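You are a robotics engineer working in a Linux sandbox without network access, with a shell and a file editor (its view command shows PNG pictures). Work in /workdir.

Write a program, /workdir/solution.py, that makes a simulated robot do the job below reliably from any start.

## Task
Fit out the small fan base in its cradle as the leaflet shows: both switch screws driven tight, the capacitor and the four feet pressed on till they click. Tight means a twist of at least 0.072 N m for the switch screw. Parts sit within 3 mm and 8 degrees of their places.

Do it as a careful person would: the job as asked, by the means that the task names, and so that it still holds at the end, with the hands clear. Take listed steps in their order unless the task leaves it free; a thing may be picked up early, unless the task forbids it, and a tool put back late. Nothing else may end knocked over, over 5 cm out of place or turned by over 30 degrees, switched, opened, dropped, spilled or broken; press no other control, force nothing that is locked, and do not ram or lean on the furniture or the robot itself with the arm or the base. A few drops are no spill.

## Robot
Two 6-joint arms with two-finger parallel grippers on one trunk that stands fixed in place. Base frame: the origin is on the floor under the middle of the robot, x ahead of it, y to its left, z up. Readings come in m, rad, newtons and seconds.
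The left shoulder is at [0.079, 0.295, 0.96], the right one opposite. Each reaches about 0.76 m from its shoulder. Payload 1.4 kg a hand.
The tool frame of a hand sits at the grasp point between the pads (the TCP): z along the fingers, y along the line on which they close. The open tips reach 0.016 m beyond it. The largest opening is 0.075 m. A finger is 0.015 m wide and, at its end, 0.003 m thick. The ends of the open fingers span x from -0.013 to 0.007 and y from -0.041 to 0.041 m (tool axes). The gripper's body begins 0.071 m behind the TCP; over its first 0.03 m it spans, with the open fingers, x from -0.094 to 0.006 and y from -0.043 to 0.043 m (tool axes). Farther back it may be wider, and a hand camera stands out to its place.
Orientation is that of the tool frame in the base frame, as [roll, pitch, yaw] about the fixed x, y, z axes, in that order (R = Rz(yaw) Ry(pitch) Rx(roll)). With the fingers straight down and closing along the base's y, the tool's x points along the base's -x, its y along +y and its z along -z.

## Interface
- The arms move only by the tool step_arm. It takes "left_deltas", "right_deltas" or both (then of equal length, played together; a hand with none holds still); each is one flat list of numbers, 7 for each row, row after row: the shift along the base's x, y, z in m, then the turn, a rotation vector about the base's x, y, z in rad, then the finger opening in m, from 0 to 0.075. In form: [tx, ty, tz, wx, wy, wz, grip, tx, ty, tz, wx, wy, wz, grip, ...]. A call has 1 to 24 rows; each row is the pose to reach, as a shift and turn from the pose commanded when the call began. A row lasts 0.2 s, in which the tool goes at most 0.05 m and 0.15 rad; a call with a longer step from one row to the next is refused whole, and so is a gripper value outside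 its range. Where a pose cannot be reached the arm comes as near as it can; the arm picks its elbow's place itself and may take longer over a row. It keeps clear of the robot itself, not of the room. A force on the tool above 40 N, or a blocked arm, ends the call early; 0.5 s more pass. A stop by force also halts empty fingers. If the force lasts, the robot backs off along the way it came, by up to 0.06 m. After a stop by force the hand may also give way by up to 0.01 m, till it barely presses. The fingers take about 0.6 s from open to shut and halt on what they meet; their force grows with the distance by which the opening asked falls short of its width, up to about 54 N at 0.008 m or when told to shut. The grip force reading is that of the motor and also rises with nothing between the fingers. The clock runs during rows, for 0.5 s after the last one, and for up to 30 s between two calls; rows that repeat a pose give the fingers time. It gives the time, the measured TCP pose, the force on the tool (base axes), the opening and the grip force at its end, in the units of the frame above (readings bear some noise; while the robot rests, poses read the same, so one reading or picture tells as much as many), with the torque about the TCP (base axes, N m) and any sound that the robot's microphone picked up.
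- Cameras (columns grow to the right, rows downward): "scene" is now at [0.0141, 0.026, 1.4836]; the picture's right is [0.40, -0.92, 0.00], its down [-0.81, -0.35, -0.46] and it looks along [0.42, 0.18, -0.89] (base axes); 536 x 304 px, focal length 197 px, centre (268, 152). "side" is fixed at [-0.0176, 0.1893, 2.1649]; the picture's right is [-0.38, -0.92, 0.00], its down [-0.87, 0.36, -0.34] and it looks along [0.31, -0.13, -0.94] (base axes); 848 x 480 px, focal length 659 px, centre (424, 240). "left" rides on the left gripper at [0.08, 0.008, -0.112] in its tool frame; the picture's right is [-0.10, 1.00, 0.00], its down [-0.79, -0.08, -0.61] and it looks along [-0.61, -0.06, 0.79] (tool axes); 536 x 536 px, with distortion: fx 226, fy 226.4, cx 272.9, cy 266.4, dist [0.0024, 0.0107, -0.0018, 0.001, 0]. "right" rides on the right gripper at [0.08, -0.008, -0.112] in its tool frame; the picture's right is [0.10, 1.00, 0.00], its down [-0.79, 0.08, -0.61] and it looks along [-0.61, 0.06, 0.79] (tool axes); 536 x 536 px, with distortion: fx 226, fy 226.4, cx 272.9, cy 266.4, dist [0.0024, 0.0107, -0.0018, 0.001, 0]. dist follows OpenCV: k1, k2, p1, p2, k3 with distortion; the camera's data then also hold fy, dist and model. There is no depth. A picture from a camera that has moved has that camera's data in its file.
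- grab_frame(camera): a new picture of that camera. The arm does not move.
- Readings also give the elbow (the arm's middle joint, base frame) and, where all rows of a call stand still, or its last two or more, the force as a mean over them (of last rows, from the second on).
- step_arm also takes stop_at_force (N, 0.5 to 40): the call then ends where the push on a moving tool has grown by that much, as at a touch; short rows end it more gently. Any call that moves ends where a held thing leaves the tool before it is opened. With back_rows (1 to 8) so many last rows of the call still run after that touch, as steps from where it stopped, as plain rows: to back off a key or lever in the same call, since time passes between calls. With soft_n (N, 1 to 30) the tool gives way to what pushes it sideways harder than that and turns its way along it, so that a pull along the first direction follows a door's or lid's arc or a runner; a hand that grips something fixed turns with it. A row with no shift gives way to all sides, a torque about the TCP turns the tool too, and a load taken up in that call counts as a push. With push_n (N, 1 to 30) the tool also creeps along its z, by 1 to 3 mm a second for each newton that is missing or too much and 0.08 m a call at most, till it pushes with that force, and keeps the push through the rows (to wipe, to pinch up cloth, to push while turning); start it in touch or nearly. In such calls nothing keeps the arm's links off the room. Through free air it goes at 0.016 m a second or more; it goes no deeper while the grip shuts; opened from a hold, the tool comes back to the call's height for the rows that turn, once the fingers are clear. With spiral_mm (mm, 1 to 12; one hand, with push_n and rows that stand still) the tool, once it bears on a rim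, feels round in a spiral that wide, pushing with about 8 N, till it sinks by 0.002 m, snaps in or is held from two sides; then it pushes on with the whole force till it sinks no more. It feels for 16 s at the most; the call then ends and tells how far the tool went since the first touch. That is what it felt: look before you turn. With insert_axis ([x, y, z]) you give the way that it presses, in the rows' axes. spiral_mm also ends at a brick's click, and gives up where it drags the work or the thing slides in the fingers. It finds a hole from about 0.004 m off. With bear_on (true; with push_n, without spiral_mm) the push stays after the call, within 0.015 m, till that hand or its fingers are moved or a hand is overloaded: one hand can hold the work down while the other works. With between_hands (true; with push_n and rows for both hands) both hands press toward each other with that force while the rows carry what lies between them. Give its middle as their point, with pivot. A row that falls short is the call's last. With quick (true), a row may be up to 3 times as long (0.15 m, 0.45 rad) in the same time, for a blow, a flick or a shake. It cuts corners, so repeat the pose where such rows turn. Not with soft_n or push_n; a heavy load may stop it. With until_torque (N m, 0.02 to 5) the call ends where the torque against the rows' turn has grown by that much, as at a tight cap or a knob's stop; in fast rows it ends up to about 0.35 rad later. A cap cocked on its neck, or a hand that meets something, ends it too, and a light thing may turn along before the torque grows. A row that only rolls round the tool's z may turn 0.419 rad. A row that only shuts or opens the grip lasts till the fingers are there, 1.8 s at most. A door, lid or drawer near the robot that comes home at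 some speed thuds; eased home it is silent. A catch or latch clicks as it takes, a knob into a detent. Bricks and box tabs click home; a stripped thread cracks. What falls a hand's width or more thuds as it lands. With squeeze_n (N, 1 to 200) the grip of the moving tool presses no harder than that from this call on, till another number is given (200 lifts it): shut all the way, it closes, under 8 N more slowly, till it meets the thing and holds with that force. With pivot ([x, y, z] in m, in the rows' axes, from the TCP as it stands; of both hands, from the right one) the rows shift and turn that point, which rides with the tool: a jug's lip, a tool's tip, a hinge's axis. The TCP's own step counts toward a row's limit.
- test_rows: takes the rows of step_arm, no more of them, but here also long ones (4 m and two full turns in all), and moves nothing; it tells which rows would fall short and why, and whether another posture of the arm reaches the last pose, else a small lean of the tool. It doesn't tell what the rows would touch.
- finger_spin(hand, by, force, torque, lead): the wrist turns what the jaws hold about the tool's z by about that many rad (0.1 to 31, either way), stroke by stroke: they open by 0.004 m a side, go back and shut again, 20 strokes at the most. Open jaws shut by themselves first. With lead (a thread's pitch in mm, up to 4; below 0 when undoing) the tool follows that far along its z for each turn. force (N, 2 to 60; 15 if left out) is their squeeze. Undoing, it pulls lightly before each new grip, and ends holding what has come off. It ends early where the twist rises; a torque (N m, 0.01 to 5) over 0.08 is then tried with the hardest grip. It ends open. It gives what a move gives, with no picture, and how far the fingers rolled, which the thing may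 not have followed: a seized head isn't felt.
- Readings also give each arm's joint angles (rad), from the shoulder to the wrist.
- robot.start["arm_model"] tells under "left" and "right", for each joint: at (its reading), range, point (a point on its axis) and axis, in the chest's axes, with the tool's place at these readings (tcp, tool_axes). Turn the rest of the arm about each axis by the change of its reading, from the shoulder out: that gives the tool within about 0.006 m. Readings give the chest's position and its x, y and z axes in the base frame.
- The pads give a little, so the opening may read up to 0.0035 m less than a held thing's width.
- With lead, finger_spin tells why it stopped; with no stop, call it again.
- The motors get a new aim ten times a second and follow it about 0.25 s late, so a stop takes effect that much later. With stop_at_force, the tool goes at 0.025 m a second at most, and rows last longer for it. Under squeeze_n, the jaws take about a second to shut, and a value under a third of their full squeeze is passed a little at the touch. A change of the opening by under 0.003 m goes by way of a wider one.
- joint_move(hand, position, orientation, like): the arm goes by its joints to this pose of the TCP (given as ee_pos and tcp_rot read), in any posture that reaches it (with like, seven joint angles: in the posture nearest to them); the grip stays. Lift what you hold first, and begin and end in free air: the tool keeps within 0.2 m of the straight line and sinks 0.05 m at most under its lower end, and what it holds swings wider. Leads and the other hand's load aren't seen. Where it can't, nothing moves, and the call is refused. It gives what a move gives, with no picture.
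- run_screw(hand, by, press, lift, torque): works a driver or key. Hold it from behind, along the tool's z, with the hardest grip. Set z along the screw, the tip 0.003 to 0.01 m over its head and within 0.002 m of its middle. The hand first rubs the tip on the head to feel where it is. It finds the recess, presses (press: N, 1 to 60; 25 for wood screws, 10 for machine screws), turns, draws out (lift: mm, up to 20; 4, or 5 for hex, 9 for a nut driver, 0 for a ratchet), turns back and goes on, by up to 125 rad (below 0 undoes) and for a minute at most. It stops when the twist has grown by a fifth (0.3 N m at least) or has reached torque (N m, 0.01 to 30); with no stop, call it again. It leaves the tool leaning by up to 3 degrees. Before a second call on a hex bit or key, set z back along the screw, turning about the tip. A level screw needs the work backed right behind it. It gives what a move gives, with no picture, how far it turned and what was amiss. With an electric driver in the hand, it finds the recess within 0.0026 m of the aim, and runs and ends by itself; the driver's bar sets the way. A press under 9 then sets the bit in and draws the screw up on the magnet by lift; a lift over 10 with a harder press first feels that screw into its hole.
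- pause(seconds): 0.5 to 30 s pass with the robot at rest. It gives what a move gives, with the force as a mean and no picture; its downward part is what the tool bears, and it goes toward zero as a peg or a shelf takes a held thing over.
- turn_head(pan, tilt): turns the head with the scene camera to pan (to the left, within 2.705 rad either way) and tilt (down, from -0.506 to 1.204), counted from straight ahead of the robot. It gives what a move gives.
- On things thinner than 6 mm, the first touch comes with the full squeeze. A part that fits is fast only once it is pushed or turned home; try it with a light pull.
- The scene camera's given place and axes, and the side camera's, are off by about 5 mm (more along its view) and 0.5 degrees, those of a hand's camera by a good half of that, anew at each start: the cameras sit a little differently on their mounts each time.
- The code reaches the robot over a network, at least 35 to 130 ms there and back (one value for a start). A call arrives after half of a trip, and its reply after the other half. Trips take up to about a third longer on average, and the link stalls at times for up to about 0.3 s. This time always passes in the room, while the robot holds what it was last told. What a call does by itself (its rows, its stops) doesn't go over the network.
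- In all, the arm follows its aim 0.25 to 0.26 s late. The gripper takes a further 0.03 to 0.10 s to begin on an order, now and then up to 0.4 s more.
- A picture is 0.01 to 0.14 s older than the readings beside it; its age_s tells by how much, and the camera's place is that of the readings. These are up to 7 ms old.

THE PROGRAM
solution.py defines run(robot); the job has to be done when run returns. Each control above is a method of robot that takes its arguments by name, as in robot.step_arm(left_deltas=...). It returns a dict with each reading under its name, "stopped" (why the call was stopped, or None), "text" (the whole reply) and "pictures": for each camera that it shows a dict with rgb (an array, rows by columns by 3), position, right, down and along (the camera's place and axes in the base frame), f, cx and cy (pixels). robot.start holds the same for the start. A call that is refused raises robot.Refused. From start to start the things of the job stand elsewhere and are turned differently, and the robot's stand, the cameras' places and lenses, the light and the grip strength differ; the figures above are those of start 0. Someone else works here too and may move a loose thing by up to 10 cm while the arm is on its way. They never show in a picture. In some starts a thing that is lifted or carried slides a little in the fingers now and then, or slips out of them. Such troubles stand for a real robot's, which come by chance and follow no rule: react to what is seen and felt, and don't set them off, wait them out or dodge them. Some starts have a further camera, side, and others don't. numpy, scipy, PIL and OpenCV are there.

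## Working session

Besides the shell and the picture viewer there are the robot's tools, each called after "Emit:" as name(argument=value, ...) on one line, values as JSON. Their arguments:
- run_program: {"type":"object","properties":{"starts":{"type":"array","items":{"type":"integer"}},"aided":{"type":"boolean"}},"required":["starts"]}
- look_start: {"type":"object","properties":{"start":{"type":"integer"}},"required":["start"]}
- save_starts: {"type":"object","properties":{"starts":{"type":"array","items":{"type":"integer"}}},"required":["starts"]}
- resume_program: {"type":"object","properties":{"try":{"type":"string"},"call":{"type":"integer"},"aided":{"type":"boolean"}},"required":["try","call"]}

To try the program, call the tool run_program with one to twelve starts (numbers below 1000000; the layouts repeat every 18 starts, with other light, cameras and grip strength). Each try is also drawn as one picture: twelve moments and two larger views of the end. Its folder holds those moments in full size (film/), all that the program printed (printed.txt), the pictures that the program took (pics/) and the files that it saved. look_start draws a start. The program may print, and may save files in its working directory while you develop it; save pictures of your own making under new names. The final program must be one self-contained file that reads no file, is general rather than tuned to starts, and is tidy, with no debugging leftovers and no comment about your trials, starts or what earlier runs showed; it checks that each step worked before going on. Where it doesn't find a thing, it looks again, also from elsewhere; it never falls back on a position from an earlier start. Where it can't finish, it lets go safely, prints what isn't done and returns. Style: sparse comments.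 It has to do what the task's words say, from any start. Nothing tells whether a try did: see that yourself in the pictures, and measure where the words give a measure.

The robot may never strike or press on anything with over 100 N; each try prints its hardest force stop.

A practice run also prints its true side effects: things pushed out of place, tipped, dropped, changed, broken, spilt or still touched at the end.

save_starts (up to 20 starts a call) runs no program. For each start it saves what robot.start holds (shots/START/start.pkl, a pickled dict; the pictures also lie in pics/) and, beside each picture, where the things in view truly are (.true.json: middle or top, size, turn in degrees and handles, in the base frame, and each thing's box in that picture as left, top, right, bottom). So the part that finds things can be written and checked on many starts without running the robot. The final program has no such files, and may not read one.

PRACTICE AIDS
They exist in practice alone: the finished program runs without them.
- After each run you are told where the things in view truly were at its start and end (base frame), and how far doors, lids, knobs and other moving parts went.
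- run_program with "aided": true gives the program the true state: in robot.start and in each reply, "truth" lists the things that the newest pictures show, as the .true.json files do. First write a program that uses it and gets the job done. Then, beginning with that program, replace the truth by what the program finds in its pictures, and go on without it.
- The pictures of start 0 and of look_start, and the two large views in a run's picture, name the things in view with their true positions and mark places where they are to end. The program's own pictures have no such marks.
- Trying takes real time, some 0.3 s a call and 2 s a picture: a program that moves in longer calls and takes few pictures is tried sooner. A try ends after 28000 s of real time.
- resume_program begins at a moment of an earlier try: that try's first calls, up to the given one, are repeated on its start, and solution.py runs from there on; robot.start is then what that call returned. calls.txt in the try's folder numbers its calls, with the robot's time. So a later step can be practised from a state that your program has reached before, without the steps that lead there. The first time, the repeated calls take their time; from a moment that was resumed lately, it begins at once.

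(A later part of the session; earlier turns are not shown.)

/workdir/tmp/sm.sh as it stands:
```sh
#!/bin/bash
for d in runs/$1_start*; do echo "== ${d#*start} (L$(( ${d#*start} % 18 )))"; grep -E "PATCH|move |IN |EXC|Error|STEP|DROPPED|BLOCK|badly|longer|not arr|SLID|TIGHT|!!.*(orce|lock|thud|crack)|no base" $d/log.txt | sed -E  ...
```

```bash
cd /workdir && for s in 73 74 76 77 81 82 84 86 88; do echo "=== $s"; grep -E "PATCH|move|EXC|STEP|near|home|pushed|!!.*(thud|crack|orce|lock)|regauge|not arr|badly|longer|TIGHT|drawn|IN |missing \['" runs/030_start$s/log.txt | sed -E 's/ None 0.0 ?//; s/ real .*//; s/attempt //; s/cost //' | awk '{printf "%s %s", $1, ""; $1="";$2=""; printf "%s; ", substr($0,3,90)} END {print ""}'; done
```

```text
=== 73
54 PATCH grommet [ 96. 129. 8.] 14.0 0 had [(array([ 96. , 128.4, 7.4]), 3)]; 54 move grommet left 2.4 tilt 30rough; 86 search [] missing ['grommet']; 88 move grommet left 4.2 tilt 3606666666666666667; 137 IN grommet 0; 141 STEP 10; 141 move plate left 1.1 tilt 13; 212 IN plate 2; 216 STEP 11; 216 move foot left 2.0 tilt 30; 276 IN foot 0; 279 push home foot left 0.9 tilt 30; 291 pushed [-0.1 0.6 -1. ] 1; 292 STEP 12; 292 move foot left 3.1 tilt 36; 366 IN foot 2; 369 push home foot left 1.4 tilt 40; 383 pushed [-0.2 0.1 -1.8] 1; 384 STEP 13; 384 move foot left 0.3 tilt 12; 425 IN foot 0; 428 STEP 14; 428 move foot left 0.3 tilt 12; 465 IN foot 0; 468 STEP 15; 
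=== 74
47 move switch left 0.3 tilt 13; 78 IN switch 0; 82 STEP 4; 82 move screw left 1.0 tilt 0; 128 IN screw 0; 134 STEP 5; 182 stood deep 13.9 yaw off home 6 []; 593 drawn -2.6223382515181415 [-1.5 3.6 1.1] [ -2.6 -36. 14.4] []; 598 drawn -2.0712398956855838 [-2.1 2. 3.6] [ 11.9 -28.8 3. ] []; 603 drawn -1.3897359921923869 [-4.1 0.7 3.2] [ 17. -31.1 0.8] []; 608 drawn 7.309716670061861 [-2.4 -0.3 8.5] [-8. 0.7 1.6] []; 608 TIGHT 25 down 9.0; 630 stood deep 19.8 yaw off home 8 []; 674 stood deep 40.6 yaw off home 1 [([0.699, 0.276, 0.811], -30.0, 2)]; 674 STEP G; 
=== 76
55 move red key left 2.7 tilt 30rough; 58 search [] missing ['red key']; 60 move red key left 2.3 tilt 31rough; 87 search [] missing ['red key']; 90 move red key left 0.3 tilt 6; 118 IN red key 0; 122 STEP 0; 122 move white key left 0.3 tilt 12; 145 IN white key 0; 149 STEP 1; 149 move yellow key right 5.3 tilt 58rough; 150 move yellow key right 7.8 tilt 59rough; 150 move yellow key right 6.0 tilt 36rough; 186 move yellow key right 7.2 tilt 42rough; 188 search [] missing ['yellow key']; 190 move yellow key left 5.6 tilt 35rough; 236 search [] missing ['yellow key']; 240 search [] missing ['yellow key']; 242 search [] missing ['yellow key']; 244 move yellow key left 0.3 tilt 12; 278 IN yellow key 0; 282 STEP 2; 282 move blue key left 0.3 tilt 12; 306 IN blue key 0; 310 STEP 3; 310 move switch left 0.3 tilt 12; 338 IN switch 0; 342 STEP 4; 342 move screw left 1.6 tilt 0; 342 move screw left 1.6 tilt 18; 342 move screw left 1.6 tilt 0; 343 not arrived [-126.2 -290.7 156.9 136.2 -42.9 -5.6]; 344 move screw left 1.7 tilt 18; 344 move screw left 2.2 tilt 18; 344 move screw left 3.7 tilt 42; 344 move screw left 3.7 tilt 18; 344 move screw left 3.8 tilt 24; 344 move screw left 4.8 tilt 0; 344 move screw right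 4.9 tilt 42; 345 move screw left 5.0 tilt 42; 345 move screw right 5.1 tilt 42; 345 EXC the screw does not go in; 345 STEP 5; 345 EXC m(costs[i][k] for k, i in enumerate(p)) + 0.01 * costs[p[0]][0]); 345 STEP 6; 
=== 77
48 search [('plate', 0, 8.9), ('blue key', 0, 8.5), ('tool block', 0, 8.2), ('screw', 0, 7.7); 53 search [('tool block', 0, 8.2), ('screw', 0, 7.7), ('red key', 0, 7.6), ('driver', 0, 1.2); 55 search [('screw', 0, 7.7), ('red key', 0, 7.6), ('driver', 0, 1.5), ('grommet', 2, 1.0)] m; 58 search [('screw', 0, 8.8), ('red key', 0, 7.6), ('driver', 0, 1.5), ('grommet', 2, 1.0)] m; 62 search [('screw', 0, 8.9), ('red key', 0, 7.6), ('driver', 0, 1.5), ('grommet', 2, 1.0)] m; 67 PATCH grommet [-40. 138. 8.] -82.0 0 had [(array([-39. , 137.4, 6.6]), 2)]; 67 move switch left 4.6 tilt 42005; 109 IN switch 1; 113 STEP 4; 113 move screw left 2.7 tilt 24; 119 move screw left 2.7 tilt 30; 167 IN screw 0; 173 STEP 5; 173 move screw right 10.6 tilt 32 0 0.0; 199 move screw right 11.0 tilt 44 0 0.0; 228 move screw left 2.5 tilt 26; 249 move screw right 4.3 tilt 2; 260 move screw right 4.8 tilt 26; 266 search [] missing ['screw']; 273 move screw left 4.9 tilt 50; 303 move screw right 3.1 tilt 36; 321 move screw right 3.1 tilt 36; 329 move screw left 11.6 tilt 26 0 0.0; 331 search [] missing ['screw']; 335 move screw left 1.3 tilt 2; 362 move screw left 13.4 tilt 26 0 0.0; 379 move screw left 13.4 tilt 2 1 0.0; 393 regauge share 0.88 n 17 [ -6.4 0.1 1.2 -12.5 460.1 -30.4]; 401 EXC the screw does not go in; 401 STEP 6; 401 move terminal right 4.1 tilt 55rough; 445 move terminal right 5.6 tilt 55rough; 447 search [] missing ['terminal']; 449 move terminal right 13.1 tilt 57rough; 451 grip no longer fits; 451 move terminal right 13.3 tilt 57rough; 453 grip no longer fits; 453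 move terminal right 15.3 tilt 58rough; 507 move terminal right 20.4 tilt 60rough; 509 search [] missing ['terminal']; 511 EXC the terminal is out of reach; 511 STEP 8; 511 move plate left 3.6 tilt 43; 587 IN plate 2; 591 STEP 11; 591 move foot left 3.3 tilt 42; 636 IN foot 0; 639 STEP 12; 639 move foot right 4.1 tilt 48; 761 IN foot 5; 764 STEP 13; 
=== 81
53 PATCH terminal [ 71.4 -128. 7. ] 48.0 0 had [(array([ 71.4, -126.3, 6.7]), 3)]; 53 move yellow key left 3.2 tilt 8rough; 81 search [] missing ['yellow key']; 85 search [] missing ['yellow key']; 87 search [] missing ['yellow key']; 89 move yellow key left 0.4 tilt 0; 115 IN yellow key 0; 119 STEP 2; 119 move switch left 0.3 tilt 12; 145 IN switch 0; 149 STEP 4; 149 move screw left 1.0 tilt 6; 149 move screw left 1.0 tilt 6; 187 IN screw 0; 191 STEP 5; 191 move screw left 1.1 tilt 6; 191 move screw left 1.2 tilt 6; 191 move screw left 1.3 tilt 6; 191 move screw left 3.2 tilt 6; 191 move screw left 3.2 tilt 6; 191 move screw left 3.3 tilt 12; 191 move screw left 3.8 tilt 18; 191 move screw left 4.8 tilt 36; 191 move screw left 4.9 tilt 42; 191 move screw left 5.8 tilt 18; 191 move screw left 6.4 tilt 24; 272 IN screw 0; 281 STEP 6; 455 stood deep 40.4 yaw off home -1 [([0.656, 0.371, 0.811], -33.0, 2)]; 455 STEP D; 
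=== 82
46 move switch left 3.3 tilt 2401; 72 IN switch 0; 76 STEP 4; 76 move screw left 3.1 tilt 36; 142 IN screw 0; 146 STEP 5; 146 move screw right 3.6 tilt 36; 192 IN screw 0; 196 STEP 6; 196 move plate left 3.1 tilt 35; 257 IN plate 1; 261 STEP 11; 261 move foot left 3.9 tilt 48; 337 IN foot 1; 340 STEP 12; 340 move foot right 15.3 tilt 18 3 0.0; 368 move foot right 12.3 tilt 54 2 0.0; 399 move foot right 7.7 tilt 0 1 0.0; 420 move foot right 5.6 tilt 11; 470 IN foot 0; 473 STEP 13; 473 move foot left 0.7 tilt 24; 524 IN foot 0; 527 STEP 14; 
=== 84
48 move red key left 0.3 tilt 6; 88 IN red key 0; 92 STEP 0; 92 move white key left 0.3 tilt 12; 121 move white key left 0.4 tilt 18; 152 IN white key 0; 156 STEP 1; 156 move yellow key left 1.5 tilt 24; 194 IN yellow key 0; 198 STEP 2; 198 move blue key left 4.0 tilt 37rough; 222 move blue key left 3.7 tilt 34rough; 223 not arrived [-12.6 -52. -3.8 68.8 -41.4 8.6]; 226 search [] missing ['blue key']; 230 search [] missing ['blue key']; 232 move blue key left 5.7 tilt 26rough; 274 move blue key left 5.7 tilt 31rough; 280 grip no longer fits; 280 move blue key left 6.5 tilt 27rough; 304 move blue key left 7.5 tilt 40rough; 306 search [] missing ['blue key']; 310 search [] missing ['blue key']; 312 search [] missing ['blue key']; 314 search [] missing ['blue key']; 316 move blue key left 5.3 tilt 37rough; 323 grip no longer fits; 323 move blue key left 5.3 tilt 45rough; 325 grip no longer fits; 325 move blue key left 5.2 tilt 47rough; 325 move blue key left 6.3 tilt 36rough; 333 grip no longer fits; 333 move blue key left 5.9 tilt 36rough; 339 grip no longer fits; 339 move blue key left 6.0 tilt 36rough; 345 grip no longer fits; 345 EXC the blue key does not go in; 345 STEP 3; 345 move switch left 0.3 tilt 12; 375 IN switch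 0; 379 STEP 4; 379 move capacitor left 3.1 tilt 42; 399 IN capacitor 0; 402 STEP 7; 402 move terminal right 4.2 tilt 36; 405 move terminal right 2.1 tilt 12 0 0.0; 407 move terminal right 2.2 tilt 18 0 0.0; 426 move terminal left 0.3 tilt 12; 470 IN terminal 0; 474 STEP 8; 474 move weight left 0.3 tilt 6; 511 IN weight 0; 515 STEP 9; 515 move grommet left 3.8 tilt 301; 543 IN grommet 0; 547 STEP 10; 
=== 86
48 move switch left 0.3 tilt 12; 76 IN switch 0; 80 STEP 4; 80 move screw left 1.0 tilt 0; 114 IN screw 0; 118 STEP 5; 313 stood deep 14.0 yaw off home 77 []; 578 drawn 2.4761839145214237 [-2.9 1.5 4. ] [ 1.3 -3. -0.4] []; 578 TIGHT 25 down 5.6; 602 stood deep 14.5 yaw off home 47 []; 648 stood deep 40.4 yaw off home -1 [([0.597, -0.163, 0.811], -65.0, 1)]; 648 STEP G; 
=== 88
55 move switch left 1.1 tilt 17; 77 IN switch 0; 81 STEP 4; 81 move screw left 1.1 tilt 0; 118 IN screw 0; 122 STEP 5; 122 move screw right 3.3 tilt 57rough; 163 move screw right 4.0 tilt 42rough; 192 move screw right 4.5 tilt 47rough; 220 move screw right 4.7 tilt 49rough; 222 search [] missing ['screw']; 224 search [] missing ['screw']; 229 search [] missing ['screw']; 233 search [] missing ['screw']; 238 search [] missing ['screw']; 240 search [] missing ['screw']; 244 search [] missing ['screw']; 247 search [] missing ['screw']; 250 search [] missing ['screw']; 252 search [] missing ['screw']; 256 search [] missing ['screw']; 259 search [] missing ['screw']; 263 search [] missing ['screw']; 265 search [] missing ['screw']; 269 search [] missing ['screw']; 272 search [] missing ['screw']; 272 EXC the screw is not to be found; 272 STEP 6; 448 stood deep 40.3 yaw off home -0 [([0.57, -0.282, 0.811], -61.0, 2)]; 448 STEP D; 
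```

```bash
cd /workdir && cat tmp/sheet.py; python tmp/sheet.py 030_start72 104 192 6; cp tmp/sheet.png tmp/s1.png; grep -E "take|confirm|move|gauge" runs/030_start88/log.txt | sed -n '9,30p' | cut -c1-170;  grep -E "take|confirm|move|gauge" runs/030_start84/log.txt | grep -E "blue" | cut -c1-170
```

```text
import sys,glob,cv2,numpy as np
def sheet(files,out,cols=6,size=None):
    ims=[cv2.imread(f) for f in files]
    if size: ims=[cv2.resize(i,(size,size*i.shape[0]//i.shape[1]),interpolation=cv2.INTER_AREA) for i in ims]
    while len(ims)%cols: ims.append(ims[0]*0)
    cv2.imwrite(out,np.vstack([np.hstack(ims[i:i+cols]) for i in range(0,len(ims),cols)]))
if __name__=='__main__':
    run,a,b=sys.argv[1],int(sys.argv[2]),int(sys.argv[3])
    F=[f for f in sorted(glob.glob('runs/%s/dbg_*.jpg'%run)) if a<=int(f.split('dbg_')[1][:4])<=b]
    sheet(F,'tmp/sheet.png',int(sys.argv[4]) if len(sys.argv)>4 else 4)
122 188s move screw right cost 3.3 tilt 57 None 0.0 rough
126 202s confirm screw share 0.58 presence 0.65 base 0.00 [-1.4  1.7  0.2]
161 227s take screw right q2 0.45 slack 6 room 3 off 1.6 n 14 [-0.6 -1.3 -0.3  8.   5.2 -0.5] gap 0.0 of 9.1 share 0.45 base 0.00
163 230s move screw right cost 4.0 tilt 42 None 0.0 rough
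166 243s confirm screw share 0.65 presence 0.59 base 0.92 [ 0.8 -3.  -0. ]
190 262s take screw right q2 0.54 slack 6 room 3 off 0.6 n 8 [ -0.5   0.3  -0.   -2.8 -12.8  -0.1] gap 0.0 of 9.5 share 0.56 base 0.79
192 266s move screw right cost 4.5 tilt 47 None 0.0 rough
195 276s confirm screw share 0.61 presence 0.91 base 0.00 [-0.8 -1.5 -0.3]
218 292s take screw right q2 0.70 slack 6 room 3 off 0.8 n 8 [ 0.8  0.3 -0.3  3.1  1.  -5.3] gap 0.0 of 9.8 share 0.44 base 0.00
220 295s move screw right cost 4.7 tilt 49 None 0.0 rough
222 303s confirm screw share 0.35 presence 0.26 base 0.00 [ 1.7 -1.6 -0.1]
291 453s take driver right off 0.5 gap 21.4 [([0.58, -0.282, 0.811], -57.0, 1)]
198 247s move blue key left cost 4.0 tilt 37 None 0.0 rough
201 258s confirm blue key share 0.84 presence 0.91 base 0.97 [ 1.7 -1.3  0.1]
220 274s take blue key left q2 0.33 slack 6 room 3 off 18.1 n 7 [-10.5  18.6  13.2 -75.3  62.8 -50.8] gap 26.0 of 19.7 share 0.29 base 0.25
222 278s move blue key left cost 3.7 tilt 34 None 0.0 rough
226 287s confirm blue key share 0.50 presence 0.44 base 0.85 [-0.7 -2.7  0.1]
232 297s move blue key left cost 5.7 tilt 26 None 0.0 rough
236 309s confirm blue key share 0.82 presence 1.00 base 0.70 [ 1.9 -0.   0.3]
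272 341s take blue key left q2 0.29 slack 6 room 3 off 3.8 n 13 [-4.1 -0.6 -3.7 -4.9 15.3  6.7] gap 0.0 of 26.1 share 0.00 base 0.87
274 345s move blue key left cost 5.7 tilt 31 None 0.0 rough
278 356s confirm blue key share 0.51 presence 0.85 base 0.92 [-2.1  5.6 -0.2]
280 358s move blue key left cost 6.5 tilt 27 None 0.0 rough
284 370s confirm blue key share 0.55 presence 0.97 base 0.94 [-1.4  0.3  0. ]
302 387s take blue key left q2 0.68 slack 6 room 3 off 0.5 n 5 [-0.7 -0.3  0.2 -2.3 -4.8  2.7] gap 0.0 of 25.2 share 0.00 base 0.73
304 390s move blue key left cost 7.5 tilt 40 None 0.0 rough
306 395s confirm blue key share 0.18 presence 0.00 base 0.74 [ 3.6 -2.1  0.9]
316 409s move blue key left cost 5.3 tilt 37 None 0.0 rough
321 423s confirm blue key share 0.66 presence 1.00 base 0.88 [ 1.4  2.4 -0. ]
323 428s move blue key left cost 5.3 tilt 45 None 0.0 rough
325 434s confirm blue key share 0.74 presence 0.89 base 0.67 [-0.38  0.23 -0.16]
325 434s move blue key left cost 5.2 tilt 47 None 0.0 rough
325 434s move blue key left cost 6.3 tilt 36 None 0.0 rough
330 450s confirm blue key share 0.61 presence 0.95 base 0.89 [-1.2 -0.8  0.2]
333 457s move blue key left cost 5.9 tilt 36 None 0.0 rough
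337 468s confirm blue key share 0.59 presence 0.93 base 0.91 [-1.  -3.4  0.6]
339 474s move blue key left cost 6.0 tilt 36 None 0.0 rough
343 484s confirm blue key share 0.58 presence 0.95 base 0.88 [ 0.3  2.2 -0.2]
```

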